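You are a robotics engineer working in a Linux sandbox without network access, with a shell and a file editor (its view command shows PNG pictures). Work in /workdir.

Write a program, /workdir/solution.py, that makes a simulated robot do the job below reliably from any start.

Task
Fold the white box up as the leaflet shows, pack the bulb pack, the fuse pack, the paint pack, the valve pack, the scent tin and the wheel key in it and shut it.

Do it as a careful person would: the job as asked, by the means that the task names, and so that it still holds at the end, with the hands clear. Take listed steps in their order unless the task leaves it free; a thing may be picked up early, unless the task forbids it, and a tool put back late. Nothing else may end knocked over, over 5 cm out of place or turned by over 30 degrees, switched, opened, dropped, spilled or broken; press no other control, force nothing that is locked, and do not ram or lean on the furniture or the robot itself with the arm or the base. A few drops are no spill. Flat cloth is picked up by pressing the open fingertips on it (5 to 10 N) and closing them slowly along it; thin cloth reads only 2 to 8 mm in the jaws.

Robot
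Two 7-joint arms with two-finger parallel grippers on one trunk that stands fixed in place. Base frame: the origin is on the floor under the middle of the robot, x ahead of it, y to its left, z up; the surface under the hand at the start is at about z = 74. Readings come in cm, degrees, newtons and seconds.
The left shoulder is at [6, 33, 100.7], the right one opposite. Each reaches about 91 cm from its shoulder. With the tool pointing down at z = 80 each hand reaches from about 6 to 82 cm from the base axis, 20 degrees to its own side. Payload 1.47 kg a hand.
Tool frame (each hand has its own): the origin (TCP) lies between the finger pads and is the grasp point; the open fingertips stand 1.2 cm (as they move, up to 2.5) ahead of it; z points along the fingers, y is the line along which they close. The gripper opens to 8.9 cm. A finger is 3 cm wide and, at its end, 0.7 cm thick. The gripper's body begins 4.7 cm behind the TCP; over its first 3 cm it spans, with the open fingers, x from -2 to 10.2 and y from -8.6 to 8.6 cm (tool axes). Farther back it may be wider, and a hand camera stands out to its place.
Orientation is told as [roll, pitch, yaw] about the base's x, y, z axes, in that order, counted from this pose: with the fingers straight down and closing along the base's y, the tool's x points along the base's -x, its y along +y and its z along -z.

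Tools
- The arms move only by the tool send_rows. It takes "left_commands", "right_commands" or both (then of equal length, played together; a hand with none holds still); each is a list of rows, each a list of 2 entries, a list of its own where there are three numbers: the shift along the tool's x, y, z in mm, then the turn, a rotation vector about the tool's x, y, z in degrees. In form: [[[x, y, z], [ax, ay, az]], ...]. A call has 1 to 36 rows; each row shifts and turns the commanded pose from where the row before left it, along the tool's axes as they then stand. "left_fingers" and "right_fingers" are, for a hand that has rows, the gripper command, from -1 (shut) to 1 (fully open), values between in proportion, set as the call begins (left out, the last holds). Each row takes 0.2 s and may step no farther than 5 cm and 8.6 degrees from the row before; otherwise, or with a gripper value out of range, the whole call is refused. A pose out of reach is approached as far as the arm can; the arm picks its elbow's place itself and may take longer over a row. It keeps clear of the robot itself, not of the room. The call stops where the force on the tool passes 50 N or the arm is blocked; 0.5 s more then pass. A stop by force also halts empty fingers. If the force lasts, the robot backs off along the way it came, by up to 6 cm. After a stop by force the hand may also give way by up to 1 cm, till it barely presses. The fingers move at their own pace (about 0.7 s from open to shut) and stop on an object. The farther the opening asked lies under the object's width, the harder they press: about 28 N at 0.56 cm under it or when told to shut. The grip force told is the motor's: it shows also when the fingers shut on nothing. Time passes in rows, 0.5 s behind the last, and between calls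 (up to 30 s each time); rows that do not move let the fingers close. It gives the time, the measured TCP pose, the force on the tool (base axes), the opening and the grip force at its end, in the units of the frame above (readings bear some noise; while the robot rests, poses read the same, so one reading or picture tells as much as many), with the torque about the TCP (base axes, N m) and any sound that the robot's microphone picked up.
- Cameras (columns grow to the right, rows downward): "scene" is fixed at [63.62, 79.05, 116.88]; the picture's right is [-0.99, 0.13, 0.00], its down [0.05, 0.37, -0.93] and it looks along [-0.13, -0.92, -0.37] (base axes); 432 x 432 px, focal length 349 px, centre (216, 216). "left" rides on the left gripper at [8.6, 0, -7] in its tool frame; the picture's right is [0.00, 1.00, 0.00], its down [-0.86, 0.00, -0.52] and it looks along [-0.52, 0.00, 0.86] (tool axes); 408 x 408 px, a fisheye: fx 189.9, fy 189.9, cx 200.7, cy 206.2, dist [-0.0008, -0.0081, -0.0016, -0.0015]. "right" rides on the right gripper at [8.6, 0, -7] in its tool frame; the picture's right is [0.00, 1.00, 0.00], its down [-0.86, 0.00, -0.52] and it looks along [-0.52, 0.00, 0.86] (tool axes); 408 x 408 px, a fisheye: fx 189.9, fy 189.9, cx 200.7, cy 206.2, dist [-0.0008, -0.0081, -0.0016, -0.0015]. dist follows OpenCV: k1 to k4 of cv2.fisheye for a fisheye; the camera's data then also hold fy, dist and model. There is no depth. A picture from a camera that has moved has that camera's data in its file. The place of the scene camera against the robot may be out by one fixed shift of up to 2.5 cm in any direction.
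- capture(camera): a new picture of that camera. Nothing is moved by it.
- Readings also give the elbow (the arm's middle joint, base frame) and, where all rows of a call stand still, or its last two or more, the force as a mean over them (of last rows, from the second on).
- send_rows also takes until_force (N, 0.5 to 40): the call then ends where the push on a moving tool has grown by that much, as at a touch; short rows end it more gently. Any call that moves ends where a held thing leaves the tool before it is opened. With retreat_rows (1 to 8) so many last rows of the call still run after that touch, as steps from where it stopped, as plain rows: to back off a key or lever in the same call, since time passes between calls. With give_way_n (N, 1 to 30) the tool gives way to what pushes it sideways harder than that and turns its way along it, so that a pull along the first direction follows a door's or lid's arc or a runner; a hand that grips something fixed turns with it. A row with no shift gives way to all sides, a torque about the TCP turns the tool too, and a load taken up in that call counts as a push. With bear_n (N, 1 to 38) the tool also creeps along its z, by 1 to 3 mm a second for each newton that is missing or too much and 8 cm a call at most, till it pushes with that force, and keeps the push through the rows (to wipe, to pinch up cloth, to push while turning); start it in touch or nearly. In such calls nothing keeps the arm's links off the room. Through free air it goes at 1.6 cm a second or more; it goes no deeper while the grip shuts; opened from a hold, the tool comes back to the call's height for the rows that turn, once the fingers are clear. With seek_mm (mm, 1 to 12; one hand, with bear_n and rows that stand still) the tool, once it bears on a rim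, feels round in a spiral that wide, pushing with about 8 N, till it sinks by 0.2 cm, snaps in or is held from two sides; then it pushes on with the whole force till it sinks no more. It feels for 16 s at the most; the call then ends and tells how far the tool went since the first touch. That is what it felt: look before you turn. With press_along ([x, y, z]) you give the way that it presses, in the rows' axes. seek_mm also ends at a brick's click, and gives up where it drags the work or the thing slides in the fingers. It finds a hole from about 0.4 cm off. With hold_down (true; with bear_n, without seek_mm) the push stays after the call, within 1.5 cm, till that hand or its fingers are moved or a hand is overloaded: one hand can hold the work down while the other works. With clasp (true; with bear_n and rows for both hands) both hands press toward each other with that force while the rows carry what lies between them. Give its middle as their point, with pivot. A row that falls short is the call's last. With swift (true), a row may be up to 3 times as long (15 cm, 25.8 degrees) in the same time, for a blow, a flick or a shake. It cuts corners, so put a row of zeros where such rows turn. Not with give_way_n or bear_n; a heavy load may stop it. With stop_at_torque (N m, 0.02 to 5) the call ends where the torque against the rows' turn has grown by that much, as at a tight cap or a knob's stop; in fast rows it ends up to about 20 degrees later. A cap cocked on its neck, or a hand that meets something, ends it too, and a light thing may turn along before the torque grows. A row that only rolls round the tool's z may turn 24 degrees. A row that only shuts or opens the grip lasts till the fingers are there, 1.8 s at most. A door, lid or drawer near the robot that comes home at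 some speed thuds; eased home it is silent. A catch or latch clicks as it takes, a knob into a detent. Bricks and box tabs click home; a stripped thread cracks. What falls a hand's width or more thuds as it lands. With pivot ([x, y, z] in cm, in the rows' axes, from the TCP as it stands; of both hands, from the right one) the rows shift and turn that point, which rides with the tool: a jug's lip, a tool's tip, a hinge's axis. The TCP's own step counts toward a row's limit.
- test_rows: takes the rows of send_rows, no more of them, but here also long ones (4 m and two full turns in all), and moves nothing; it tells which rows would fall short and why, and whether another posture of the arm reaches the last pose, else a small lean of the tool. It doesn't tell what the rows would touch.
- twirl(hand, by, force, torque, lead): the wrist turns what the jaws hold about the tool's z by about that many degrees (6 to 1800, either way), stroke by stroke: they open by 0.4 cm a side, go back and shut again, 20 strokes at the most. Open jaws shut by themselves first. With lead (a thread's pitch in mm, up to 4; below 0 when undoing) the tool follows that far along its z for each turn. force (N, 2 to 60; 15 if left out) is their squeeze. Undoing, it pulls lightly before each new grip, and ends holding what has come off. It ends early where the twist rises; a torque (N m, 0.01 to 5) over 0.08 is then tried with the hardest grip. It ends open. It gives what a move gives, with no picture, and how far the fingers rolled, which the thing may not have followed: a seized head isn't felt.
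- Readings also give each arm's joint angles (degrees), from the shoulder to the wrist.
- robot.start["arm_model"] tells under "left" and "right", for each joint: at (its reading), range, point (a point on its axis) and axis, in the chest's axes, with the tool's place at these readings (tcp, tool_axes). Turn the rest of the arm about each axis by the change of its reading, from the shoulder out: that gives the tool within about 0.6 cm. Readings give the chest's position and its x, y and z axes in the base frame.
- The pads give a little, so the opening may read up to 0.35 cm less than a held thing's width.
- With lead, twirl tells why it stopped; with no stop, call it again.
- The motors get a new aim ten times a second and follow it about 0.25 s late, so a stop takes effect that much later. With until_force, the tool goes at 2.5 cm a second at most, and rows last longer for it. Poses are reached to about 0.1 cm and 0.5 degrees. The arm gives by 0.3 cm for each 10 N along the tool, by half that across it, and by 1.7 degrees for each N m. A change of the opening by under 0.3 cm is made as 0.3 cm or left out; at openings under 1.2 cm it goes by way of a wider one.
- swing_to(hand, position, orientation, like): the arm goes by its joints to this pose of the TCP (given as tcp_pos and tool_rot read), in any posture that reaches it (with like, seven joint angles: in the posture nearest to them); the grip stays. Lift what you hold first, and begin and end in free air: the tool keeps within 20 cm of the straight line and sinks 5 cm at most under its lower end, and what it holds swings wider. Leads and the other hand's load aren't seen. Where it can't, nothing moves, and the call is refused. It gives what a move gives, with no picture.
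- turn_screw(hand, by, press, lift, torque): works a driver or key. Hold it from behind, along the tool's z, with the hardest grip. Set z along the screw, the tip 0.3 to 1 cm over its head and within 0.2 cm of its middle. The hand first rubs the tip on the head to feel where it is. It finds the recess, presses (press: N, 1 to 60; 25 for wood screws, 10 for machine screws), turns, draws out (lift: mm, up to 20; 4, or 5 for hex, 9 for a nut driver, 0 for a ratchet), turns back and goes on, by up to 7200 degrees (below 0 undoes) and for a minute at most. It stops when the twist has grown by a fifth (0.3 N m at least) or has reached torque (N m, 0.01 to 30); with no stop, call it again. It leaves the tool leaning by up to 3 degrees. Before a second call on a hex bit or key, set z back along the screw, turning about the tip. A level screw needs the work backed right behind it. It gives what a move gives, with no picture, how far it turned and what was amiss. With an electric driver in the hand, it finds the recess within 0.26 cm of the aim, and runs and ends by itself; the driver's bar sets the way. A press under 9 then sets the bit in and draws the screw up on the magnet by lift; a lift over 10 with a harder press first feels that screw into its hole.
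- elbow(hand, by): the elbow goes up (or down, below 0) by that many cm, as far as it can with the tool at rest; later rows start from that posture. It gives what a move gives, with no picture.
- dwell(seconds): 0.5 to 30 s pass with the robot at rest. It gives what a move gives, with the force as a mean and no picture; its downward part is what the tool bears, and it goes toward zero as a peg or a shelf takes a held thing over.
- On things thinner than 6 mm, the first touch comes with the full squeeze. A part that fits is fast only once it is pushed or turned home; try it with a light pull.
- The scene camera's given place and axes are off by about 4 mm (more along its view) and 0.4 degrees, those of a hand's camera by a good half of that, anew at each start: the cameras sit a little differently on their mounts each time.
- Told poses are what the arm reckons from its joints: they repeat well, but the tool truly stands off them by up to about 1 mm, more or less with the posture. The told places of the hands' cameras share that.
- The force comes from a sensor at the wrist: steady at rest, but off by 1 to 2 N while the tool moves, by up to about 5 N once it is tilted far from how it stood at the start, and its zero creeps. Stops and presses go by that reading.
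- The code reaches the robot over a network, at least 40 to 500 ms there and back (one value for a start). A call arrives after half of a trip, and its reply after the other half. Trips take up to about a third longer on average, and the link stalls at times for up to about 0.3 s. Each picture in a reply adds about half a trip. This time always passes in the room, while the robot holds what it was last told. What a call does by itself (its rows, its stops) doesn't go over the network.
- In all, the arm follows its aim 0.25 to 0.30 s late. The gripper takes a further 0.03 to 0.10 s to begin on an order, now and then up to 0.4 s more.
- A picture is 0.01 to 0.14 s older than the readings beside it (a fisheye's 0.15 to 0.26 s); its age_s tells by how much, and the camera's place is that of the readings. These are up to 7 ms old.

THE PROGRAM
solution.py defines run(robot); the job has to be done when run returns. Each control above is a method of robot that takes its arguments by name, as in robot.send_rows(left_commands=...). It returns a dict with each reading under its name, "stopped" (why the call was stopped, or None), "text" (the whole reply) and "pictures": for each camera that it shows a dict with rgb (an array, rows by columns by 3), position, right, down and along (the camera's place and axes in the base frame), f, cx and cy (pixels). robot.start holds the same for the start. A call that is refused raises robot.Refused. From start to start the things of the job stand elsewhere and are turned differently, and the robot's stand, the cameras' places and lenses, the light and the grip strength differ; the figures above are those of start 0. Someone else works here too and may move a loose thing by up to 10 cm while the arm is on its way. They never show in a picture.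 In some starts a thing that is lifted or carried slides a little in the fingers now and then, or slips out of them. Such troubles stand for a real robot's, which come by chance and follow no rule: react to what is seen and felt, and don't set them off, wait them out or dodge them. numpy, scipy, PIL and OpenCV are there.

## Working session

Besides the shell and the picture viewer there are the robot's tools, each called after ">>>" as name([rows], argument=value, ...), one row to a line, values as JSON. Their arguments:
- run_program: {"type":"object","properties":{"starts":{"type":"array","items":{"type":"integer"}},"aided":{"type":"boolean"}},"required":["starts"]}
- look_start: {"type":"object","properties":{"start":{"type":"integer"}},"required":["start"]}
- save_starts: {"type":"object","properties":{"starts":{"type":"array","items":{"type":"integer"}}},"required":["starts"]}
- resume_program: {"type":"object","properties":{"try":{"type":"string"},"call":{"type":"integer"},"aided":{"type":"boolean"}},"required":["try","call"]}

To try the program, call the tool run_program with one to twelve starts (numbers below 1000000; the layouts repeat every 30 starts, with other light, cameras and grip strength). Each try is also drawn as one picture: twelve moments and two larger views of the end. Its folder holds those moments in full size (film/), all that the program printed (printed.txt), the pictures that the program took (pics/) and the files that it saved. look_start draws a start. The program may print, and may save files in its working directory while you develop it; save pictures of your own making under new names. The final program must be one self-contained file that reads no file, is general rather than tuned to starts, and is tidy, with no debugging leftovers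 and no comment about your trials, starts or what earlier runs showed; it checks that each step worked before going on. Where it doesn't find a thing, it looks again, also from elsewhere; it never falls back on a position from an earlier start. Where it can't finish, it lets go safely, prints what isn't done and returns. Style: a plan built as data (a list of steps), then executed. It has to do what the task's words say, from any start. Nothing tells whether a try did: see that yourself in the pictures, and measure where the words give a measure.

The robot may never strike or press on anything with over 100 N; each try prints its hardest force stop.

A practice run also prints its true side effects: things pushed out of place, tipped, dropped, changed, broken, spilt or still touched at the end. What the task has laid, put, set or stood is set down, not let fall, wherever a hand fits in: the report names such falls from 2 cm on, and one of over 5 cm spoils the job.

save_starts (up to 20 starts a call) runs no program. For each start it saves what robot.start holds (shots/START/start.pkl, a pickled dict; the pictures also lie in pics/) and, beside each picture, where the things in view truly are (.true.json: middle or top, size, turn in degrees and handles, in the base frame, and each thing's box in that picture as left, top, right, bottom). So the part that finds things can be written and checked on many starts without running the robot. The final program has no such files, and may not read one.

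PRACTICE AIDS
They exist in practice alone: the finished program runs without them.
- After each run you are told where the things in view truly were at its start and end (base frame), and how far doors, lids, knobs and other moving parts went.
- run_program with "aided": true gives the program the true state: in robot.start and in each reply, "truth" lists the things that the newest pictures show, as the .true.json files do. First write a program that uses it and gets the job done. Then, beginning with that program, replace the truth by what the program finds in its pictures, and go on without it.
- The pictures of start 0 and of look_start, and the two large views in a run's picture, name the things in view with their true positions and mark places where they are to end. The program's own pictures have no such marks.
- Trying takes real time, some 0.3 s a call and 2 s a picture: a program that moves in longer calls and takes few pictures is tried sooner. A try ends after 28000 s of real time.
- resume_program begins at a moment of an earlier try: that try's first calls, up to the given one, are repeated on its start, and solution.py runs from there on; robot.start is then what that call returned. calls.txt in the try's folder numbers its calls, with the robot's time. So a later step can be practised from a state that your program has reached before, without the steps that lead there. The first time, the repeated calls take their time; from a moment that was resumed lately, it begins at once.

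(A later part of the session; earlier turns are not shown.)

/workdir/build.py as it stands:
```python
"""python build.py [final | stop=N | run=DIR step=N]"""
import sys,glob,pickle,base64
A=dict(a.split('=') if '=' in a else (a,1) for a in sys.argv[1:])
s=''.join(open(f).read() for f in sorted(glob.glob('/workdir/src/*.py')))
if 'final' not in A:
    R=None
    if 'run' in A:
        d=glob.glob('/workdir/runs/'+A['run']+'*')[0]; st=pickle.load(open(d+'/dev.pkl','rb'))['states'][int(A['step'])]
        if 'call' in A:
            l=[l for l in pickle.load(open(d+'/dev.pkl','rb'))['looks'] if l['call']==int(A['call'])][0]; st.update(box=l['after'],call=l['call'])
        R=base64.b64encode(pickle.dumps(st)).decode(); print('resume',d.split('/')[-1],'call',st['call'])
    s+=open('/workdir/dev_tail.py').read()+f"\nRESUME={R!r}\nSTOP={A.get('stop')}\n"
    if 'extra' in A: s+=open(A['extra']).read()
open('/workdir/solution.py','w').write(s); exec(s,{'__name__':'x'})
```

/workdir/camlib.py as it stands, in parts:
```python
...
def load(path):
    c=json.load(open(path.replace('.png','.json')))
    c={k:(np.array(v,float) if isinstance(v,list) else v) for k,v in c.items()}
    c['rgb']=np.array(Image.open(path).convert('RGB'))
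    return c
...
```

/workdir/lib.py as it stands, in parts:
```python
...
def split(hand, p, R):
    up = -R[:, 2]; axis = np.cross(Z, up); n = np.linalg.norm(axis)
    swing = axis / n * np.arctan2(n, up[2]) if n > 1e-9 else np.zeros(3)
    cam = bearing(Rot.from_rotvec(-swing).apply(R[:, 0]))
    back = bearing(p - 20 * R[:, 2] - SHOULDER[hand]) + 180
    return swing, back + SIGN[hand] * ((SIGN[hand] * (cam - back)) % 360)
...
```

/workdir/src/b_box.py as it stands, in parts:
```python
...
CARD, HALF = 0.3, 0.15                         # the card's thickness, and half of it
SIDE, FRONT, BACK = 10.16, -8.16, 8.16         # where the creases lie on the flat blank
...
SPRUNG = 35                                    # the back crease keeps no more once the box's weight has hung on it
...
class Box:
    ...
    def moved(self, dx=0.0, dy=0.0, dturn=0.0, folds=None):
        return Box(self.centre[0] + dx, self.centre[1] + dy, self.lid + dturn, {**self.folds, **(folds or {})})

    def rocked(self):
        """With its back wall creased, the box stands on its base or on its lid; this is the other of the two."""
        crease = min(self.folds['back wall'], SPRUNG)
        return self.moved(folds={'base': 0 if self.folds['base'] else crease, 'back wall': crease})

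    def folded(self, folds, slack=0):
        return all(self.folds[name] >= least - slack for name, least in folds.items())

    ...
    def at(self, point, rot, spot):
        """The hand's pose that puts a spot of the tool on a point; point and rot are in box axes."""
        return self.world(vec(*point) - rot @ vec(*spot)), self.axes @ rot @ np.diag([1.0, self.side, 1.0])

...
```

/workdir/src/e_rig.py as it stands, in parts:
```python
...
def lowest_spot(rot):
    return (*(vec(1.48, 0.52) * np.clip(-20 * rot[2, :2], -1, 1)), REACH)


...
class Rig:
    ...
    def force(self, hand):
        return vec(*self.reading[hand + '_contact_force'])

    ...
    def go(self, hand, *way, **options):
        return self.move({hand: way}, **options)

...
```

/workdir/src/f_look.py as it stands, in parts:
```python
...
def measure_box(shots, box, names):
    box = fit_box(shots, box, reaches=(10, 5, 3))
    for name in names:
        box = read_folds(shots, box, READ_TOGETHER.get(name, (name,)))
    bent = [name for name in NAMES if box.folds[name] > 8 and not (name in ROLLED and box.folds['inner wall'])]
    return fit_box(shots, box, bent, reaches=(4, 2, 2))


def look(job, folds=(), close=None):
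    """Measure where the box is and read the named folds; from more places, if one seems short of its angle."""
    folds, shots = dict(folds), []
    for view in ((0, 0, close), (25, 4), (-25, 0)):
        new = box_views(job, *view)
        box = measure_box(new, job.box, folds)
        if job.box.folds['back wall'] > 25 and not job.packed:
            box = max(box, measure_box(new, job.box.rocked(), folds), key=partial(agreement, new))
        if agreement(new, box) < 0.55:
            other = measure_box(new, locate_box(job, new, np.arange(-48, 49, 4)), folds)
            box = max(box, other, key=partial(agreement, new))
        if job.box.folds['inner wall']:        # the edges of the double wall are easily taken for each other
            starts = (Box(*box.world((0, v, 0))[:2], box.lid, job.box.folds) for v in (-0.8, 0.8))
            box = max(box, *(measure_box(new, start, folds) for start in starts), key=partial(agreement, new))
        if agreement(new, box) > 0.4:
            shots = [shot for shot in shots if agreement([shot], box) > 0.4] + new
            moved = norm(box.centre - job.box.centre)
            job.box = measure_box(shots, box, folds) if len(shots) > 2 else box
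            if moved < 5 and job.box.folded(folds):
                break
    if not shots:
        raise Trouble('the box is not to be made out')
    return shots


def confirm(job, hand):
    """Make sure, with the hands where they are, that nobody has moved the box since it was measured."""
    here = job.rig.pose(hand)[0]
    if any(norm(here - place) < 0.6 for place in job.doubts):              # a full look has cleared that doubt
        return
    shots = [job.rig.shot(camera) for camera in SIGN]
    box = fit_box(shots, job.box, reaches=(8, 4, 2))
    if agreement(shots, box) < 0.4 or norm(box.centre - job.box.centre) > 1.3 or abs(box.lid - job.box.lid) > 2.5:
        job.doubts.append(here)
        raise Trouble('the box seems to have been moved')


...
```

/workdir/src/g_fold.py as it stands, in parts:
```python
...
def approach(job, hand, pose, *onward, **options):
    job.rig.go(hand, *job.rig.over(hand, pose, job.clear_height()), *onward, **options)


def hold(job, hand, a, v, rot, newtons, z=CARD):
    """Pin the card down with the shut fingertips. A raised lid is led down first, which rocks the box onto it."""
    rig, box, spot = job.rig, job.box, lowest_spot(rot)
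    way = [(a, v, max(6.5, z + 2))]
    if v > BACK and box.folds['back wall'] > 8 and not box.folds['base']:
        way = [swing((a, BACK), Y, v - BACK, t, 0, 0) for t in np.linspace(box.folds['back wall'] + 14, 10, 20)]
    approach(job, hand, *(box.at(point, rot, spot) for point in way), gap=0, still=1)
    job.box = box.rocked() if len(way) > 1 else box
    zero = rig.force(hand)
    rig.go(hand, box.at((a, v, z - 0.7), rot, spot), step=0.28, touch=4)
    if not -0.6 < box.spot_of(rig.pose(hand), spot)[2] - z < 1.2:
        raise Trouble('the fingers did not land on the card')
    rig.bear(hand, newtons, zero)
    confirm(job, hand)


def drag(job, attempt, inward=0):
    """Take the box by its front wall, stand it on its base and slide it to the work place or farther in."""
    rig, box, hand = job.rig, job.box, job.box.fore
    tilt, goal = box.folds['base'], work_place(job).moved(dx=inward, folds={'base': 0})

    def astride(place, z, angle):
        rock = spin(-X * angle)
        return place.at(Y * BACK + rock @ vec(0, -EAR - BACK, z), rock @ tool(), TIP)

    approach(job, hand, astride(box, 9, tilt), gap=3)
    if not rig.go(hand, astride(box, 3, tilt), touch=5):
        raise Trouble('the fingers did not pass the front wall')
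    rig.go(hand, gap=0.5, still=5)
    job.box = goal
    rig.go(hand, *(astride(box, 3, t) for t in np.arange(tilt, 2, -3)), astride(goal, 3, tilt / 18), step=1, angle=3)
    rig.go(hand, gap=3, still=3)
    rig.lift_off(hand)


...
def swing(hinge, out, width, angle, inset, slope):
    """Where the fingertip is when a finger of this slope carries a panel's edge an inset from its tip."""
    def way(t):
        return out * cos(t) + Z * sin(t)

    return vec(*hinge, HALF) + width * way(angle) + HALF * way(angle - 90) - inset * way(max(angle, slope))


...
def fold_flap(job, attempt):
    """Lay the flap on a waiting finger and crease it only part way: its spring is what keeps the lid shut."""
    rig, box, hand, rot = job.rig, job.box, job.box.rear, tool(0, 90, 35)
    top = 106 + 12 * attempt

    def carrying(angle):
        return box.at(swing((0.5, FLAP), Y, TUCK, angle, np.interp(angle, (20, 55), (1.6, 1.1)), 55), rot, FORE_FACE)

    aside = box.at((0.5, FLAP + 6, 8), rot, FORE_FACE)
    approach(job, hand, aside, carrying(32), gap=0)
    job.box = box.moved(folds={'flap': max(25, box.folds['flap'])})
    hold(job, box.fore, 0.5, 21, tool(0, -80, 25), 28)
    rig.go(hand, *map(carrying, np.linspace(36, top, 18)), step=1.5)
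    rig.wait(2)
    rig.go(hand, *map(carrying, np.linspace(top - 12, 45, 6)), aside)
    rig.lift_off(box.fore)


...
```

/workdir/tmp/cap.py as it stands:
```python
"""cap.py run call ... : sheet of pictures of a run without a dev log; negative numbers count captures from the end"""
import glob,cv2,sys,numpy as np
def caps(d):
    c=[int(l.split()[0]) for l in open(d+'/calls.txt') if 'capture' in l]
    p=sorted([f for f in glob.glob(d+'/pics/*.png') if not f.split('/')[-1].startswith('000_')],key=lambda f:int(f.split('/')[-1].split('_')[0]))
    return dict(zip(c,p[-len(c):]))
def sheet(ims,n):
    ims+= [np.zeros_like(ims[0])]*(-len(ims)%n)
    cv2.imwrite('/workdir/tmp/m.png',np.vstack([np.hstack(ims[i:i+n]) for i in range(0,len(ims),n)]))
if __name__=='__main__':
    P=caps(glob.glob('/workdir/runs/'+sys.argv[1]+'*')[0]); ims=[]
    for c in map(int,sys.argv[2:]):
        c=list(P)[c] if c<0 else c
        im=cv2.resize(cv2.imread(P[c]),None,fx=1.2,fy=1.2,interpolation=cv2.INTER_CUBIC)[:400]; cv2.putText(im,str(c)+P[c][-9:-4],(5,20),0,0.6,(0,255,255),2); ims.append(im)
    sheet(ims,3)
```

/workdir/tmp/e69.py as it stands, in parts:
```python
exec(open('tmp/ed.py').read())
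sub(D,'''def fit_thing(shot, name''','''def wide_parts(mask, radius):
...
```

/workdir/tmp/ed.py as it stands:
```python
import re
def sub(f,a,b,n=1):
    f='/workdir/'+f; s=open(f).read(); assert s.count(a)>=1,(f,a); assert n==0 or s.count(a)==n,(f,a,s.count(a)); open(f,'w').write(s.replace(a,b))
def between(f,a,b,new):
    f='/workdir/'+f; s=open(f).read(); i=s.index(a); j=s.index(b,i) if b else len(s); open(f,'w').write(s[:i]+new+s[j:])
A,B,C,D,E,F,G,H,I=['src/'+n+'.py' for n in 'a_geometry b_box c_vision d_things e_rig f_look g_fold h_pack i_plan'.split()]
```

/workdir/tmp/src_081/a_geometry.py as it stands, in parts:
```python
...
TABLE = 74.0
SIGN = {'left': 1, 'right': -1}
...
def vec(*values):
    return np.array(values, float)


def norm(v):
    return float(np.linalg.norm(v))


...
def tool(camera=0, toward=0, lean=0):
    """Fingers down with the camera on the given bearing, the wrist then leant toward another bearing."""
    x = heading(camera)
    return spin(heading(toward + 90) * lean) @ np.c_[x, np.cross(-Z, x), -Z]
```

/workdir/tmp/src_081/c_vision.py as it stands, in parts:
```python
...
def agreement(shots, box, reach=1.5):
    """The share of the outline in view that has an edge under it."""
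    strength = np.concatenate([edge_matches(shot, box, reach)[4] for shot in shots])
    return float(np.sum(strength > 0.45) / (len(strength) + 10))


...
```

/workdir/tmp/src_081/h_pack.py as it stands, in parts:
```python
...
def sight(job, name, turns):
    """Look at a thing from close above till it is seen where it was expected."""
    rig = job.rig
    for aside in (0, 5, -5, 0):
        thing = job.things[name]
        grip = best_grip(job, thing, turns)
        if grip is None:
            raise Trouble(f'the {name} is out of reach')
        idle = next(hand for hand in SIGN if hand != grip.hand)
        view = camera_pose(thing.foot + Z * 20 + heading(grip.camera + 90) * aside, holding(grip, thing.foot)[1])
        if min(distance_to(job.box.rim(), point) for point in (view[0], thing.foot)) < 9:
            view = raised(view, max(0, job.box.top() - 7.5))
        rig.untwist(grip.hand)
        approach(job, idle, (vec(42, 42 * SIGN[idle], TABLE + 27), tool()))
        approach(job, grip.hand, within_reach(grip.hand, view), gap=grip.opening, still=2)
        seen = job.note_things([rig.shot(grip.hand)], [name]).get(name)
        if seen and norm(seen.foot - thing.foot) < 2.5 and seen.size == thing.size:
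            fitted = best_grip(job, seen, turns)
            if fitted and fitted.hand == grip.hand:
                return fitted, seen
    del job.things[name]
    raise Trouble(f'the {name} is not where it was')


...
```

View /workdir/tmp/m.png

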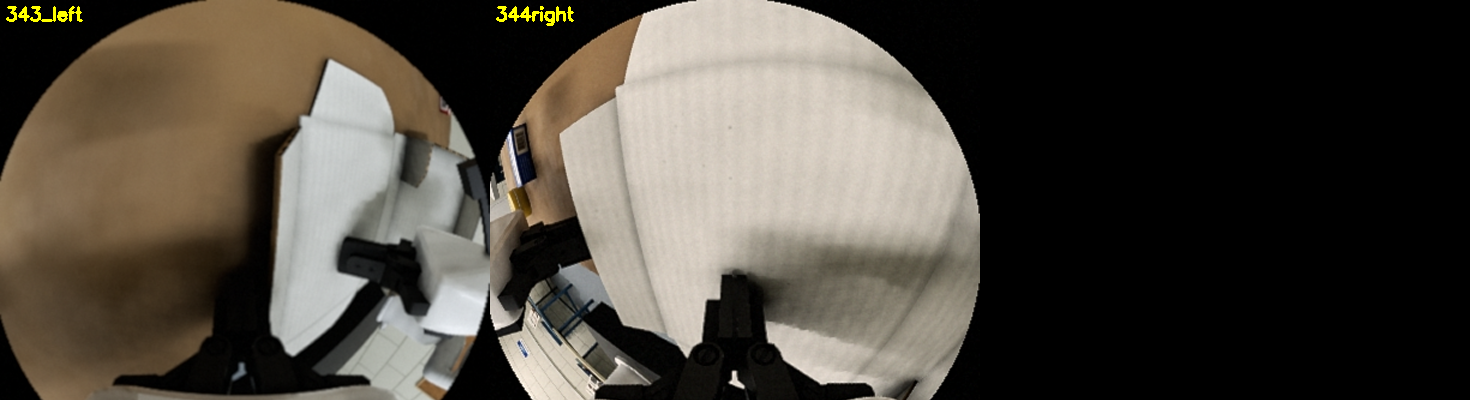

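```bash
cd /workdir && python - <<'E'
exec(open('tmp/ed.py').read())
between(B,"    def rocked(","    def folded(",'''    def rocked(self, onto_lid):
        """With its back wall creased, the box can stand on its lid as well as on its base."""
        crease = min(self.folds['back wall'], SPRUNG)
        return self.moved(folds={'base': crease if onto_lid else 0, 'back wall': crease})

''')
sub(F,"measure_box(new, job.box.rocked(), folds), key","measure_box(new, job.box.rocked(not job.box.folds['base']), folds), key")
sub(F,'''            box = max(box, measure_box(new, job.box.rocked(not job.box.folds['base']), folds), key=partial(agreement, new))''','''            other = measure_box(new, job.box.rocked(not job.box.folds['base']), folds)
            box = max(box, other, key=partial(agreement, new))''')
sub(F,"agreement(shots, box) < 0.4 or norm(box.centre - job.box.centre) > 1.3","agreement(shots, box) < 0.35 or norm(box.centre - job.box.centre) > 1.3")
between(G,"def hold(","    if not -0.6 <",'''def stand_aside(job, hand):
    approach(job, hand, (vec(42, 42 * SIGN[hand], TABLE + 27), tool()))


def hold(job, hand, a, v, rot, newtons, z=CARD, touch=4):
    """Pin the card down with the shut fingertips. A raised lid is led down first, which rocks the box onto it."""
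    rig, box, spot = job.rig, job.box, lowest_spot(rot)
    rise, way = box.folds['back wall'] - box.folds['base'], [(a, v, max(6.5, z + 2))]
    if v > BACK and rise > 12:
        way = [swing((a, BACK), Y, v - BACK, angle, 0, 0) for angle in np.linspace(rise + 14, 12, 20)]
    approach(job, hand, *(box.at(point, rot, spot) for point in way), gap=0, still=1)
    job.box = box.rocked(True) if v > BACK else box
    zero = rig.force(hand)
    rig.go(hand, box.at((a, v, z - 0.9), rot, spot), step=0.28, touch=touch)
''')
sub(G,"z - 0.9), rot, spot), step=0.28","z - 0.7), rot, spot), step=0.28")
sub(G,"hold(job, box.fore, 0.5, 21, tool(0, -80, 25), 28)","hold(job, box.fore, 0.5, 21, tool(0, -80, 25), 28, touch=15)")
sub(G,"    top = 106 + 12 * attempt\n","    top = 108 + 12 * attempt\n")
sub(G,"    approach(job, hand, astride(box, 9, tilt), gap=3)\n","    if tilt:\n        stand_aside(job, box.rear)\n    approach(job, hand, astride(box, 9, tilt), gap=3)\n")
sub(H,'''        idle = next(hand for hand in SIGN if hand != grip.hand)
''','')
sub(H,"        approach(job, idle, (vec(42, 42 * SIGN[idle], TABLE + 27), tool()))\n","        stand_aside(job, next(hand for hand in SIGN if hand != grip.hand))\n")
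E
cat > nt.sh <<'E'
#!/bin/bash
# nt.sh run : short notes of the lid steps
for d in /workdir/runs/$1*; do echo "== ${d##*/} $(tail -1 $d/notes.txt)"; awk '/^\[1[1-6] /{p=1} /^\[1[7-9] /{p=0} p' $d/notes.txt | grep -v "TROUBLE\|^ALL\|^FAIL" | sed -E 's/ [fn][FB]E=[0-9\/]*//g; s/ [fn]S=[0-9\/]*//g; s/ [FI]W=[0-9\/]*//g; s/ WT=[0-9\/]*//; s/ tilt [0-9]* lid at/ /; s/ yaw.*//; s/ t[0-9]*\]/]/; s/ ERR\[ ?-?0\.[0-3][0-9]? +-?0\.[0-3][0-9]? *\] -?0\.[0-9]//; s/ tilt0//' | cut -c1-110 | grep -v "confirm c[0-9]* ag0.\(5[5-9]\|[6-9]\)"; grep TROUBLE $d/notes.txt | cut -c1-90; done
E
chmod +x nt.sh; python build.py run=084_start117 step=12 stop=17
```

```text
resume 084_start117 call 289
```

>>> resume_program(try="084_start117", call=289, aided=true)

```text
start 117: the program ran to its end; ended at 879 s after 111 calls; force stops 0; side effects: none; picture: runs/085_start117/film.png
truly, at the start (base frame, cm): white box middle [62.8, -10.6, 74.1], turned -6.0 degrees; bulb pack middle [64.7, -43.3, 75.7], turned 31.0 degrees; white box inside top [62.8, -10.4, 74.3], turned -6.0 degrees; fuse pack middle [50.8, -33.8, 75.0], turned 93.0 degrees; paint pack middle [52.5, -43.7, 75.3], turned -121.0 degrees; valve pack middle [56.5, 37.6, 75.1], turned -151.0 degrees; scent tin middle [55.8, 27.1, 75.3], turned -105.0 degrees; wheel key middle [47.4, 19.8, 75.8], turned -37.0 degrees; white box lid flap middle [65.9, 19.5, 74.1], turned to 0.0 degrees (shut 90.0, open 0.0); white box left lid wing middle [53.4, 11.4, 74.1], turned to 0.0 degrees (shut 90.0, open 0.0); white box lid middle [64.9, 9.9, 74.1], turned to 0.0 degrees (shut 90.0, open 0.0); white box left front ear middle [49.3, -20.0, 74.1], turned to -0.0 degrees (shut 90.0, open 0.0); white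 box left side middle [50.3, -9.3, 74.1], turned to 0.0 degrees (shut 90.0, open 0.0); white box left back ear middle [51.4, 1.1, 74.1], turned to 0.0 degrees (shut 90.0, open 0.0); white box back wall middle [63.9, -0.1, 74.1], turned to -0.0 degrees (shut 90.0, open 0.0); white box right lid wing middle [76.4, 9.1, 74.1], turned to 0.0 degrees (shut 90.0, open 0.0)
truly, at the end (base frame, cm): white box middle [52.7, -9.1, 74.1], turned 0.0 degrees; bulb pack middle [64.7, -43.3, 75.7], turned 31.0 degrees; white box inside top [52.7, -8.9, 74.3], turned 0.0 degrees; fuse pack middle [58.1, -52.0, 75.0], turned 160.0 degrees; paint pack middle [52.5, -43.7, 75.3], turned -121.0 degrees; valve pack middle [56.5, 37.6, 75.1], turned -151.0 degrees; scent tin middle [71.1, 33.0, 75.3], turned -101.0 degrees; wheel key middle [46.6, 36.6, 75.8], turned -15.0 degrees; white box lid flap middle [52.6, 13.5, 89.8], turned to 55.6 degrees (shut 90.0, open 0.0); white box wall top middle [52.7, -16.9, 79.0], turned to 88.7 degrees (shut 90.0, open 0.0); white box left side middle [42.5, -9.1, 76.6], turned to 89.1 degrees (shut 90.0, open 0.0); white box inner wall middle [52.7, -16.5, 76.6], turned to 90.4 degrees (shut 90.0, open 0.0); white box front wall middle [52.7, -17.3, 76.6], turned to 89.4 degrees (shut 90.0, open 0.0); white box left back ear middle [45.1, -1.1, 76.6], turned to 85.4 degrees (shut 90.0, open 0.0); white box left lid wing middle [42.9, 7.2, 84.2], turned to 89.8 degrees (shut 90.0, open 0.0); white box right front ear middle [59.9, -16.9, 76.6], turned to 89.6 degrees (shut 90.0, open 0.0)
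truly, parts that move: white box lid flap turns from 90 (shut) to 0 (open) degrees: 0 at the start, 0 to 101.9 on the way, 55.6 at the end; white box left lid wing turns from 90 (shut) to 0 (open) degrees: 0 at the start, 0 to 150.3 on the way, 89.8 at the end; white box lid turns from 90 (shut) to 0 (open) degrees: 0 at the start, -1.1 to 10.5 on the way, 7.5 at the end; white box left front ear turns from 90 (shut) to 0 (open) degrees: -0 at the start, -9.8 to 138.6 on the way, 89.6 at the end; white box left side turns from 90 (shut) to 0 (open) degrees: 0 at the start, 0 to 139.2 on the way, 89.1 at the end; white box left back ear turns from 90 (shut) to 0 (open) degrees: 0 at the start, -9.8 to 142 on the way, 85.4 at the end; white box back wall turns from 90 (shut) to 0 (open) degrees: -0 at the start, -0.3 to 90.3 on the way, 42.4 at the end; white box right lid wing turns from 90 (shut) to 0 (open) degrees: 0 at the start, 0 to 154.3 on the way, 92.2 at the end
ALL DONE t=879 troubles 0
```

```bash
cd /workdir && ./nt.sh 085; python build.py run=084_start122 step=12 stop=17
```

```text
== 085_start117 ALL DONE
[12 c14] fold the flap in ag0.73 (6.1 -7.9 448.7) tilt35 B=35 BW=36 FL=56/56
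[13 c26] lay the blank along  ag0.63 (6.0 -9.0 90.1)
[13 c40] start the far wing ag0.73 (5.9 -8.9 89.8) tilt35 B=35 BW=36 fW=18
[13 c62] fold the far wing in ag0.73 (5.9 -8.9 89.8) tilt35 B=35 BW=36 fW=93
[14 c84] fold the near wing i ag0.69 (5.9 -8.9 89.7) tilt35 B=35 BW=36 nW=88/90
[15 c96] pull the box onto th ag0.65 (11.5 -9.1 90.1) fW=93/92 nW=84/90
[16 c111] raise the back wall ag0.66 (11.5 -9.1 90.0) BW=43
resume 084_start122 call 294
```

>>> resume_program(try="084_start122", call=294, aided=true)

```text
start 122: the program ran to its end; ended at 860 s after 103 calls; force stops 0; side effects: none; picture: runs/086_start122/film.png
truly, at the start (base frame, cm): white box middle [60.8, 14.3, 74.1], turned 160.0 degrees; bulb pack middle [76.1, -24.9, 75.7], turned -33.0 degrees; white box inside top [60.7, 14.2, 74.3], turned 160.0 degrees; fuse pack middle [48.9, -29.3, 75.0], turned 179.0 degrees; paint pack middle [62.6, -38.9, 75.3], turned -169.0 degrees; valve pack middle [80.5, 35.4, 75.1], turned -160.0 degrees; scent tin middle [48.5, 38.4, 75.3], turned 30.0 degrees; wheel key middle [50.9, 46.3, 75.8], turned 175.0 degrees; white box right side middle [48.9, 18.6, 74.1], turned to 0.0 degrees (shut 90.0, open 0.0); white box lid flap middle [50.6, -14.1, 74.1], turned to 0.0 degrees (shut 90.0, open 0.0); white box right back ear middle [45.4, 8.7, 74.1], turned to 0.0 degrees (shut 90.0, open 0.0); white box right front ear middle [52.6, 28.7, 74.1], turned to -0.0 degrees (shut 90.0, open 0.0); white box right lid wing middle [42.8, -1.5, 74.1], turned to 0.0 degrees (shut 90.0, open 0.0); white box lid middle [53.8, -5.1, 74.1], turned to 0.0 degrees (shut 90.0, open 0.0); white box back wall middle [57.2, 4.4, 74.1], turned to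 -0.0 degrees (shut 90.0, open 0.0); white box left lid wing middle [64.6, -9.3, 74.1], turned to 0.0 degrees (shut 90.0, open 0.0)
truly, at the end (base frame, cm): white box middle [52.6, 9.1, 74.1], turned -180.0 degrees; bulb pack middle [76.1, -24.9, 75.7], turned -33.0 degrees; white box inside top [52.6, 8.9, 74.3], turned -180.0 degrees; fuse pack middle [48.8, -38.1, 75.0], turned 173.0 degrees; paint pack middle [62.6, -38.9, 75.3], turned -169.0 degrees; valve pack middle [80.5, 35.4, 75.1], turned -160.0 degrees; scent tin middle [59.4, 42.4, 75.3], turned 37.0 degrees; wheel key middle [50.9, 46.3, 75.8], turned 175.0 degrees; white box lid flap middle [52.8, -12.7, 90.3], turned to 58.7 degrees (shut 90.0, open 0.0); white box wall top middle [52.6, 16.9, 79.0], turned to 88.3 degrees (shut 90.0, open 0.0); white box right side middle [42.5, 9.0, 76.6], turned to 89.1 degrees (shut 90.0, open 0.0); white box inner wall middle [52.6, 16.6, 76.6], turned to 90.8 degrees (shut 90.0, open 0.0); white box front wall middle [52.6, 17.3, 76.6], turned to 89.4 degrees (shut 90.0, open 0.0); white box right back ear middle [45.2, 1.0, 76.6], turned to 85.2 degrees (shut 90.0, open 0.0); white box right lid wing middle [43.0, -6.9, 84.4], turned to 89.5 degrees (shut 90.0, open 0.0); white box left front ear middle [59.9, 17.0, 76.6], turned to 89.6 degrees (shut 90.0, open 0.0)
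truly, parts that move: white box right side turns from 90 (shut) to 0 (open) degrees: 0 at the start, 0 to 137 on the way, 89.1 at the end; white box lid flap turns from 90 (shut) to 0 (open) degrees: 0 at the start, -0.8 to 107.8 on the way, 58.7 at the end; white box right back ear turns from 90 (shut) to 0 (open) degrees: 0 at the start, -5.1 to 141.9 on the way, 85.2 at the end; white box right front ear turns from 90 (shut) to 0 (open) degrees: -0 at the start, -5.1 to 140.6 on the way, 89.6 at the end; white box right lid wing turns from 90 (shut) to 0 (open) degrees: 0 at the start, 0 to 149.9 on the way, 89.5 at the end; white box lid turns from 90 (shut) to 0 (open) degrees: 0 at the start, -1.1 to 16.3 on the way, 12.6 at the end; white box back wall turns from 90 (shut) to 0 (open) degrees: -0 at the start, -0 to 87.1 on the way, 41.1 at the end; white box left lid wing turns from 90 (shut) to 0 (open) degrees: 0 at the start, 0 to 154.6 on the way, 92.4 at the end
ALL DONE t=860 troubles 0
```

```bash
cd /workdir && ./nt.sh 086
```

```text
== 086_start122 ALL DONE
[12 c14] fold the flap in ag0.67 (6.4 8.0 270.3) BW=32 FL=54/59
[13 c28] start the far wing ag0.67 (6.3 7.8 270.9) ERR[0.   0.01] -0.1 tilt31 B=30 BW=32 fW=14
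[13 c49] fold the far wing in ag0.66 (6.3 8.0 271.1) fW=96/92
[14 c58] lay the blank along  ag0.72 (6.0 9.1 -89.9) FL=60/59 fW=92
[14 c79] fold the near wing i ag0.59 (6.0 9.1 -89.7) LID=0/4 FL=56/59 nW=85/90
[15 c88] pull the box onto th ag0.71 (11.6 9.1 -89.7) nW=89
[16 c103] raise the back wall ag0.71 (11.5 9.2 -89.6) BW=45
```

```bash
cd /workdir && ls runs | tail -3 && python - <<'E'
import pickle,glob,numpy as np
for pat in ('076','084','085','086'):
    out=[]
    for d in sorted(glob.glob(f'runs/{pat}_*/dev.pkl')):
        L=[l for l in pickle.load(open(d,'rb'))['looks'] if l['what'].startswith(('pack','raise the back'))]
        v=[(l['T']['white box back wall']['now'],l['T']['white box lid']['now'],round(l['after'][3]['back wall'])) for l in L if 'white box lid' in l['T']]
        if v: out.append(f"{d.split('start')[1][:-8]}:{v[-1]}")
    print(pat,' '.join(out))
E
python tmp/cap.py 086_start122 -2 -1
```

```text
084_start122
085_start117
086_start122
076 78:(41.4, -0.1, 41) 79:(40.5, 1.6, 42) 80:(40.7, 0.0, 41) 81:(41.0, -0.0, 41) 82:(41.3, 0.1, 41) 84:(41.5, 0.0, 41) 85:(41.1, 0.0, 41) 86:(41.4, 0.0, 41) 87:(41.4, 0.0, 41) 88:(42.0, 0.1, 42) 89:(41.8, 0.0, 41) 90:(41.4, 0.0, 41)
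084 115:(37.1, 6.7, 42) 116:(42.7, 0.1, 43) 117:(40.4, 10.2, 41) 118:(40.9, 9.1, 40) 119:(41.2, 4.8, 45) 120:(42.5, 0.2, 42) 121:(40.4, 9.3, 40) 122:(38.2, 16.2, 42)
085 117:(42.4, 7.5, 43)
086 122:(41.1, 12.6, 45)
```

View /workdir/tmp/m.png

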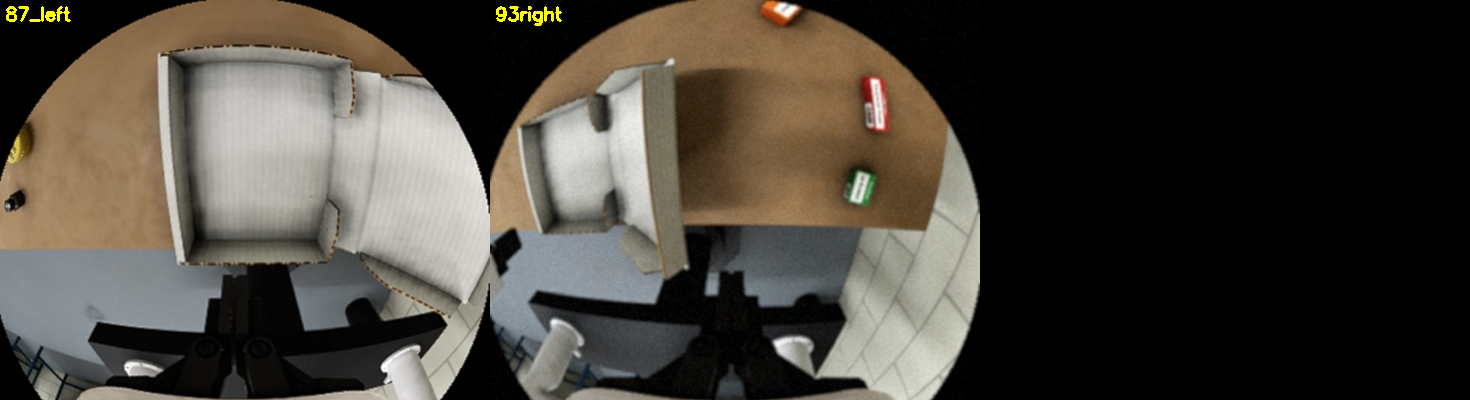

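```bash
cd /workdir && for s in 115 119 122 118 120; do echo "== $s"; awk '/--- 11 start the back wall/{p=1;next} /^\[11 .*start the back/{p=0} p' runs/084_start$s/log.txt | grep -v capture | sed 's/ ## .*//; s/stopped in row.*//; s/ g[0-9.]*\/[0-9.]*//g' | sed -n '6,12p' | cut -c1-150; done; python - <<'E'
import pickle,glob
for d in sorted(glob.glob('/workdir/runs/084_*/dev.pkl')):
    for l in pickle.load(open(d,'rb'))['looks']:
        if l['what'].startswith('start the back'):
            T=l['T']; b=T['white box']['centre']; f=T['white box lid flap']['centre']; print(d[-11:-8],[round(x-y,1) for x,y in zip(f,b)],T['white box back wall']['now'],T['white box lid']['now'])
E
```

```text
== 115
290 t=619 l* p[22.94, 5.31, 83.8] F[-0.6, 1.9, -1.3] | r p[36.52, -7.08, 76.53] F[-3.4, -0.7, 28.4] 
291 t=625 l p[22.95, 5.3, 83.81] F[0.0, 1.9, -0.4] | r p[36.53, -7.08, 76.53] F[-3.3, -1.1, 28.4] 
292 t=628 l* p[17.26, 10.96, 92.8] F[-0.1, 0.0, -0.6] | r p[36.53, -7.08, 76.53] F[-3.2, -1.1, 28.5] 
293 t=629 l p[17.26, 10.95, 92.79] F[-0.1, 0.0, -0.5] | r* p[36.52, -7.09, 84.5] F[-0.5, -0.1, 0.2] 
294 t=632 l* p[33.08, 17.82, 99.78] F[0.1, 0.0, -0.4] | r* p[31.94, -11.17, 91.02] F[-0.2, 0.0, 0.2] 
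297 t=633 l* p[33.05, 17.76, 104.79] F[0.5, 0.0, -0.4] | r p[31.93, -11.16, 91.01] F[-0.1, -0.1, 0.4] 
298 t=635 l p[46.05, 22.0, 105.02] F[0.1, 0.3, -0.2] | r p[31.93, -11.17, 91.01] F[-0.3, -0.1, 0.4] 
== 119
273 t=565 l* p[27.71, 12.11, 72.57] F[-0.9, -0.4, -1.2] | r p[41.16, -5.81, 76.44] F[-2.1, 0.7, 28.4] 
274 t=569 l* p[27.6, 6.38, 83.84] F[-1.9, 1.8, -1.2] | r p[41.17, -5.81, 76.43] F[-1.4, 0.8, 27.6] 
275 t=574 l p[27.62, 6.38, 83.85] F[-2.2, 1.2, -1.1] | r p[41.19, -5.81, 76.44] F[-1.3, 0.6, 27.8] 
276 t=578 l* p[21.98, 11.98, 92.89] F[-0.4, -0.6, -0.7] | r p[41.19, -5.82, 76.43] F[-1.2, 0.5, 27.9] 
277 t=580 l p[22.0, 11.96, 92.89] F[-0.3, -0.7, -0.9] | r* p[41.15, -5.96, 84.4] F[-0.4, -0.1, -0.3] 
278 t=583 l* p[37.54, 18.98, 99.99] F[-0.5, -0.5, -1.1] | r* p[36.5, -10.14, 90.95] F[-0.3, 0.2, -0.1] 
281 t=584 l* p[37.5, 18.98, 104.97] F[-0.7, -0.6, -1.0] | r p[36.5, -10.14, 90.95] F[-0.3, 0.3, -0.1] 
== 122
270 t=558 l p[46.41, 5.98, 76.54] F[-0.6, 0.8, 26.7] | r* p[32.9, -11.87, 72.49] F[-0.6, -0.2, 0.1] 
271 t=562 l p[46.42, 5.98, 76.54] F[-0.3, 0.7, 26.5] | r* p[32.84, -6.21, 83.78] F[-1.4, -2.0, -0.4] 
272 t=567 l p[46.42, 5.98, 76.54] F[-0.4, 0.8, 26.7] | r p[32.82, -6.25, 83.74] F[-1.0, -2.0, -0.1] 
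273 t=570 l p[46.42, 5.98, 76.54] F[-0.2, 0.7, 26.3] | r* p[27.03, -11.71, 92.74] F[-0.2, -0.4, 0.2] 
274 t=572 l* p[46.38, 6.04, 84.54] F[0.1, 0.0, -0.4] | r p[27.11, -11.7, 92.86] F[-0.5, -0.3, -0.1] 
275 t=574 l* p[41.88, 10.28, 91.0] F[0.3, 0.0, -0.4] | r* p[42.75, -18.76, 99.83] F[-0.5, -0.3, 0.2] 
278 t=575 l p[41.88, 10.29, 90.99] F[0.3, 0.2, -0.5] | r* p[42.75, -18.69, 104.78] F[-0.6, 0.0, 0.1] 
== 118
272 t=564 l* p[32.82, 11.93, 72.47] F[-0.2, 0.0, -0.7] | r p[46.44, -5.85, 76.51] F[-0.5, -0.4, 27.5] 
273 t=568 l* p[32.71, 6.23, 83.79] F[-0.4, 1.8, -1.4] | r p[46.45, -5.85, 76.51] F[-0.7, -0.4, 27.4] 
274 t=574 l p[32.68, 6.26, 83.77] F[-0.6, 1.7, -1.0] | r p[46.45, -5.85, 76.51] F[-0.4, -0.6, 27.6] 
275 t=578 l* p[27.03, 11.77, 92.81] F[0.1, -0.1, -0.6] | r p[46.45, -5.85, 76.51] F[-0.4, -0.6, 27.5] 
276 t=580 l p[27.07, 11.76, 92.81] F[0.3, 0.1, -0.6] | r* p[46.41, -5.93, 84.56] F[0.1, -0.5, 0.1] 
277 t=582 l* p[42.71, 18.8, 99.86] F[-0.2, 0.6, 0.1] | r* p[41.68, -10.11, 91.0] F[0.2, -0.6, 0.0] 
280 t=583 l* p[42.69, 18.76, 104.89] F[-0.4, 0.5, 0.0] | r p[41.67, -10.11, 91.0] F[0.0, -0.2, 0.4] 
== 120
310 t=665 l* p[27.91, 11.46, 72.49] F[0.5, -0.1, 0.5] | r p[41.76, -6.3, 76.48] F[-1.8, 1.3, 29.3] 
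311 t=670 l* p[27.85, 5.78, 83.79] F[-0.4, 1.1, -0.1] | r p[41.77, -6.3, 76.48] F[-1.3, 1.4, 28.9] 
312 t=676 l p[27.86, 5.83, 83.76] F[-0.4, 1.2, 0.2] | r p[41.78, -6.31, 76.48] F[-1.3, 1.4, 28.8] 
313 t=679 l* p[22.07, 11.27, 92.84] F[0.4, -0.2, 0.8] | r p[41.78, -6.31, 76.48] F[-1.1, 1.3, 28.7] 
314 t=680 l p[22.15, 11.25, 92.87] F[0.1, -0.3, 0.8] | r* p[41.74, -6.43, 84.41] F[-0.4, 1.1, 0.6] 
315 t=684 l* p[37.72, 18.31, 99.83] F[-0.2, 0.1, 0.4] | r* p[37.02, -10.81, 91.0] F[-0.2, 0.9, 0.4] 
318 t=685 l* p[37.76, 18.34, 104.84] F[-0.2, 0.1, 0.6] | r p[37.02, -10.8, 91.0] F[-0.3, 0.9, 0.5] 
115 [0.2, 28.1, 9.4] 20.3 6.3
116 [-0.3, 28.5, 8.7] 23.3 -1.4
117 [0.4, 28.4, 8.9] 23.2 0.0
118 [0.1, 28.4, 8.8] 23.7 -1.4
119 [0.1, 28.2, 9.3] 21.5 0.1
120 [0.0, 28.5, 8.7] 23.3 0.0
121 [0.2, 28.5, 8.6] 23.1 -1.0
122 [0.0, -28.2, 9.4] 21.4 -1.1
```

```bash
cd /workdir && python build.py && diff <(cat tmp/src_081/*.py) <(cat src/*.py) | grep -c '^[<>]'; awk 'length>120' src/*.py | head
```

```text
155
```

>>> run_program(starts=[123,124,125,126,127,128,129,130,131,132,133,134], aided=true)

```text
start 123: the program ran to its end; ended at 1382 s after 586 calls; force stops 0; side effects: none; picture: runs/087_start123/film.png
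truly, at the start (base frame, cm): white box middle [64.6, -5.6, 74.1], turned 15.0 degrees; bulb pack middle [55.4, -37.5, 75.7], turned 102.0 degrees; white box inside top [64.6, -5.4, 74.3], turned 15.0 degrees; fuse pack middle [68.3, -33.9, 75.0], turned -54.0 degrees; paint pack middle [84.5, -22.2, 75.3], turned 15.0 degrees; valve pack middle [72.8, 37.0, 75.1], turned 16.0 degrees; scent tin middle [59.4, 33.1, 75.3], turned -167.0 degrees; wheel key middle [51.3, 43.5, 75.8], turned -65.0 degrees; white box left side middle [52.5, -8.9, 74.1], turned to 0.0 degrees (shut 90.0, open 0.0); white box left front ear middle [55.4, -19.2, 74.1], turned to -0.0 degrees (shut 90.0, open 0.0); white box left lid wing middle [47.9, 11.6, 74.1], turned to 0.0 degrees (shut 90.0, open 0.0); white box left back ear middle [49.7, 1.3, 74.1], turned to 0.0 degrees (shut 90.0, open 0.0); white box lid flap middle [56.6, 23.6, 74.1], turned to 0.0 degrees (shut 90.0, open 0.0); white box lid middle [59.2, 14.3, 74.1], turned to 0.0 degrees (shut 90.0, open 0.0); white box front wall middle [67.4, -15.8, 74.1], turned to -0.0 degrees (shut 90.0, open 0.0); white box wall top middle [68.2, -18.4, 74.1], turned to -0.0 degrees (shut 90.0, open 0.0)
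truly, at the end (base frame, cm): white box inside top [57.8, -9.0, 74.3], turned 0.0 degrees; white box wall top middle [57.9, -17.0, 79.0], turned to 88.4 degrees (shut 90.0, open 0.0); white box front wall middle [57.9, -17.3, 76.6], turned to 89.4 degrees (shut 90.0, open 0.0); white box inner wall middle [57.9, -16.6, 76.6], turned to 90.8 degrees (shut 90.0, open 0.0); white box left side middle [47.7, -9.2, 76.6], turned to 89.4 degrees (shut 90.0, open 0.0); white box lid flap middle [57.9, -16.3, 76.4], turned to 88.0 degrees (shut 90.0, open 0.0); white box lid middle [57.8, -8.6, 78.7], turned to 92.2 degrees (shut 90.0, open 0.0); white box back wall middle [57.8, -1.0, 76.6], turned to 90.0 degrees (shut 90.0, open 0.0); white box right lid wing middle [67.5, -8.9, 76.8], turned to 92.6 degrees (shut 90.0, open 0.0); white box right side middle [68.0, -9.1, 76.6], turned to 89.4 degrees (shut 90.0, open 0.0)
truly, parts that move: white box left side turns from 90 (shut) to 0 (open) degrees: 0 at the start, 0 to 137.9 on the way, 89.4 at the end; white box left front ear turns from 90 (shut) to 0 (open) degrees: -0 at the start, -7 to 134.9 on the way, 89.6 at the end; white box left lid wing turns from 90 (shut) to 0 (open) degrees: 0 at the start, 0 to 150 on the way, 89.6 at the end; white box left back ear turns from 90 (shut) to 0 (open) degrees: 0 at the start, -7 to 143.8 on the way, 89.6 at the end; white box lid flap turns from 90 (shut) to 0 (open) degrees: 0 at the start, 0 to 103.5 on the way, 88 at the end; white box lid turns from 90 (shut) to 0 (open) degrees: 0 at the start, -1.4 to 92.2 on the way, 92.2 at the end; white box front wall turns from 90 (shut) to 0 (open) degrees: -0 at the start, -0 to 91.1 on the way, 89.4 at the end; white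 box wall top turns from 90 (shut) to 0 (open) degrees: -0 at the start, -0 to 98.6 on the way, 88.4 at the end
ALL DONE t=1382 troubles 1

start 124: the program ran to its end; ended at 1145 s after 489 calls; force stops 0; side effects: none; picture: runs/087_start124/film.png
truly, at the start (base frame, cm): white box middle [55.6, -17.9, 74.1], turned 2.0 degrees; bulb pack middle [65.3, -46.0, 75.7], turned 78.0 degrees; white box inside top [55.6, -17.7, 74.3], turned 2.0 degrees; fuse pack middle [54.7, -50.1, 75.0], turned 64.0 degrees; paint pack middle [40.7, -52.1, 75.3], turned 60.0 degrees; valve pack middle [74.1, 22.4, 75.1], turned 137.0 degrees; scent tin middle [54.4, 23.7, 75.3], turned -152.0 degrees; wheel key middle [70.4, 36.3, 75.8], turned 120.0 degrees; white box left front ear middle [43.5, -29.1, 74.1], turned to -0.0 degrees (shut 90.0, open 0.0); white box left side middle [43.1, -18.4, 74.1], turned to 0.0 degrees (shut 90.0, open 0.0); white box front wall middle [56.0, -28.5, 74.1], turned to -0.0 degrees (shut 90.0, open 0.0); white box wall top middle [56.1, -31.2, 74.1], turned to -0.0 degrees (shut 90.0, open 0.0); white box inner wall middle [56.2, -33.9, 74.1], turned to 0.0 degrees (shut 90.0, open 0.0); white box left lid wing middle [43.3, 2.6, 74.1], turned to 0.0 degrees (shut 90.0, open 0.0); white box left back ear middle [42.7, -7.8, 74.1], turned to 0.0 degrees (shut 90.0, open 0.0); white box lid flap middle [54.5, 12.3, 74.1], turned to 0.0 degrees (shut 90.0, open 0.0)
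truly, at the end (base frame, cm): white box inside top [47.6, -9.5, 74.3], turned -1.0 degrees; white box wall top middle [47.4, -17.5, 79.0], turned to 88.1 degrees (shut 90.0, open 0.0); white box front wall middle [47.4, -17.9, 76.6], turned to 89.4 degrees (shut 90.0, open 0.0); white box inner wall middle [47.4, -17.1, 76.6], turned to 91.1 degrees (shut 90.0, open 0.0); white box lid flap middle [47.4, -16.8, 76.3], turned to 87.7 degrees (shut 90.0, open 0.0); white box lid middle [47.6, -9.2, 78.6], turned to 92.5 degrees (shut 90.0, open 0.0); white box left lid wing middle [37.9, -9.2, 76.8], turned to 89.6 degrees (shut 90.0, open 0.0); white box left side middle [37.4, -9.5, 76.6], turned to 89.4 degrees (shut 90.0, open 0.0); white box right lid wing middle [57.2, -9.6, 76.8], turned to 93.4 degrees (shut 90.0, open 0.0); white box right side middle [57.7, -9.9, 76.6], turned to 89.4 degrees (shut 90.0, open 0.0); white box back wall middle [47.7, -1.5, 76.6], turned to 90.0 degrees (shut 90.0, open 0.0)
truly, parts that move: white box left front ear turns from 90 (shut) to 0 (open) degrees: -0 at the start, -5.6 to 139.2 on the way, 89.6 at the end; white box left side turns from 90 (shut) to 0 (open) degrees: 0 at the start, 0 to 137.2 on the way, 89.4 at the end; white box front wall turns from 90 (shut) to 0 (open) degrees: -0 at the start, -0 to 90.6 on the way, 89.4 at the end; white box wall top turns from 90 (shut) to 0 (open) degrees: -0 at the start, -0 to 98.4 on the way, 88.1 at the end; white box inner wall turns from 90 (shut) to 0 (open) degrees: 0 at the start, 0 to 109 on the way, 91.1 at the end; white box left lid wing turns from 90 (shut) to 0 (open) degrees: 0 at the start, 0 to 150 on the way, 89.6 at the end; white box left back ear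 turns from 90 (shut) to 0 (open) degrees: 0 at the start, -5.6 to 142.3 on the way, 89.6 at the end; white box lid flap turns from 90 (shut) to 0 (open) degrees: 0 at the start, 0 to 105.6 on the way, 87.7 at the end
ALL DONE t=1145 troubles 0

start 125: the program ran to its end; ended at 1307 s after 550 calls; force stops 0; side effects: none; picture: runs/087_start125/film.png
truly, at the start (base frame, cm): white box middle [54.5, -8.8, 74.1], turned 37.0 degrees; bulb pack middle [44.7, -30.1, 75.7], turned 22.0 degrees; white box inside top [54.4, -8.7, 74.3], turned 37.0 degrees; fuse pack middle [60.0, -41.8, 75.0], turned 37.0 degrees; paint pack middle [57.2, -55.0, 75.3], turned -41.0 degrees; valve pack middle [66.1, 24.3, 75.1], turned 74.0 degrees; scent tin middle [41.2, 27.3, 75.3], turned -169.0 degrees; wheel key middle [52.1, 25.9, 75.8], turned -17.0 degrees; white box left side middle [44.4, -16.4, 74.1], turned to 0.0 degrees (shut 90.0, open 0.0); white box lid middle [42.1, 7.7, 74.1], turned to -0.0 degrees (shut 90.0, open 0.0); white box left front ear middle [50.9, -24.9, 74.1], turned to -0.0 degrees (shut 90.0, open 0.0); white box left lid wing middle [32.7, 1.0, 74.1], turned to 0.0 degrees (shut 90.0, open 0.0); white box lid flap middle [36.3, 15.4, 74.1], turned to 0.0 degrees (shut 90.0, open 0.0); white box back wall middle [48.1, -0.3, 74.1], turned to -0.0 degrees (shut 90.0, open 0.0); white box left back ear middle [38.1, -7.9, 74.1], turned to 0.0 degrees (shut 90.0, open 0.0); white box right lid wing middle [51.1, 14.9, 74.1], turned to 0.0 degrees (shut 90.0, open 0.0)
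truly, at the end (base frame, cm): white box inside top [47.6, -8.8, 74.3], turned 0.0 degrees; white box wall top middle [47.6, -16.8, 79.0], turned to 88.2 degrees (shut 90.0, open 0.0); white box front wall middle [47.6, -17.2, 76.6], turned to 89.4 degrees (shut 90.0, open 0.0); white box inner wall middle [47.6, -16.4, 76.6], turned to 90.9 degrees (shut 90.0, open 0.0); white box lid flap middle [47.6, -16.0, 76.4], turned to 85.0 degrees (shut 90.0, open 0.0); white box lid middle [47.6, -8.3, 78.7], turned to 94.7 degrees (shut 90.0, open 0.0); white box left side middle [37.4, -9.0, 76.6], turned to 89.6 degrees (shut 90.0, open 0.0); white box right side middle [57.8, -9.0, 76.6], turned to 89.6 degrees (shut 90.0, open 0.0); white box back wall middle [47.6, -0.7, 76.6], turned to 87.5 degrees (shut 90.0, open 0.0)
truly, parts that move: white box left side turns from 90 (shut) to 0 (open) degrees: 0 at the start, 0 to 138 on the way, 89.6 at the end; white box lid turns from 90 (shut) to 0 (open) degrees: -0 at the start, -1.4 to 94.7 on the way, 94.7 at the end; white box left front ear turns from 90 (shut) to 0 (open) degrees: -0 at the start, -7.3 to 138.6 on the way, 89.6 at the end; white box left lid wing turns from 90 (shut) to 0 (open) degrees: 0 at the start, 0 to 150.2 on the way, 89.7 at the end; white box lid flap turns from 90 (shut) to 0 (open) degrees: 0 at the start, -1 to 106.2 on the way, 85 at the end; white box back wall turns from 90 (shut) to 0 (open) degrees: -0 at the start, -0 to 90.5 on the way, 87.5 at the end; white box left back ear turns from 90 (shut) to 0 (open) degrees: 0 at the start, -7.3 to 144.8 on the way, 89.5 at the end; white box right lid wing turns from 90 (shut) to 0 (open) degrees: 0 at the start, 0 to 156.6 on the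 way, 93.4 at the end
ALL DONE t=1307 troubles 0

start 126: the program ran to its end; ended at 871 s after 398 calls; force stops 0; side effects: none; picture: runs/087_start126/film.png
truly, at the start (base frame, cm): white box middle [61.3, 2.9, 74.1], turned -23.0 degrees; bulb pack middle [68.7, -33.4, 75.7], turned -169.0 degrees; white box inside top [61.3, 3.1, 74.3], turned -23.0 degrees; fuse pack middle [49.6, -23.8, 75.0], turned 19.0 degrees; paint pack middle [54.1, -40.2, 75.3], turned 73.0 degrees; valve pack middle [65.2, 52.1, 75.1], turned -35.0 degrees; scent tin middle [71.4, 36.8, 75.3], turned 44.0 degrees; wheel key middle [48.5, 43.8, 75.8], turned -66.0 degrees; white box left lid wing middle [58.9, 26.7, 74.1], turned to 0.0 degrees (shut 90.0, open 0.0); white box left back ear middle [53.9, 17.5, 74.1], turned to 0.0 degrees (shut 90.0, open 0.0); white box lid flap middle [73.2, 30.7, 74.1], turned to 0.0 degrees (shut 90.0, open 0.0); white box lid middle [69.4, 21.9, 74.1], turned to 0.0 degrees (shut 90.0, open 0.0); white box back wall middle [65.4, 12.6, 74.1], turned to -0.0 degrees (shut 90.0, open 0.0); white box inner wall middle [55.0, -11.8, 74.1], turned to 0.0 degrees (shut 90.0, open 0.0); white box left front ear middle [45.5, -2.0, 74.1], turned to -0.0 degrees (shut 90.0, open 0.0); white box wall top middle [56.0, -9.3, 74.1], turned to -0.0 degrees (shut 90.0, open 0.0)
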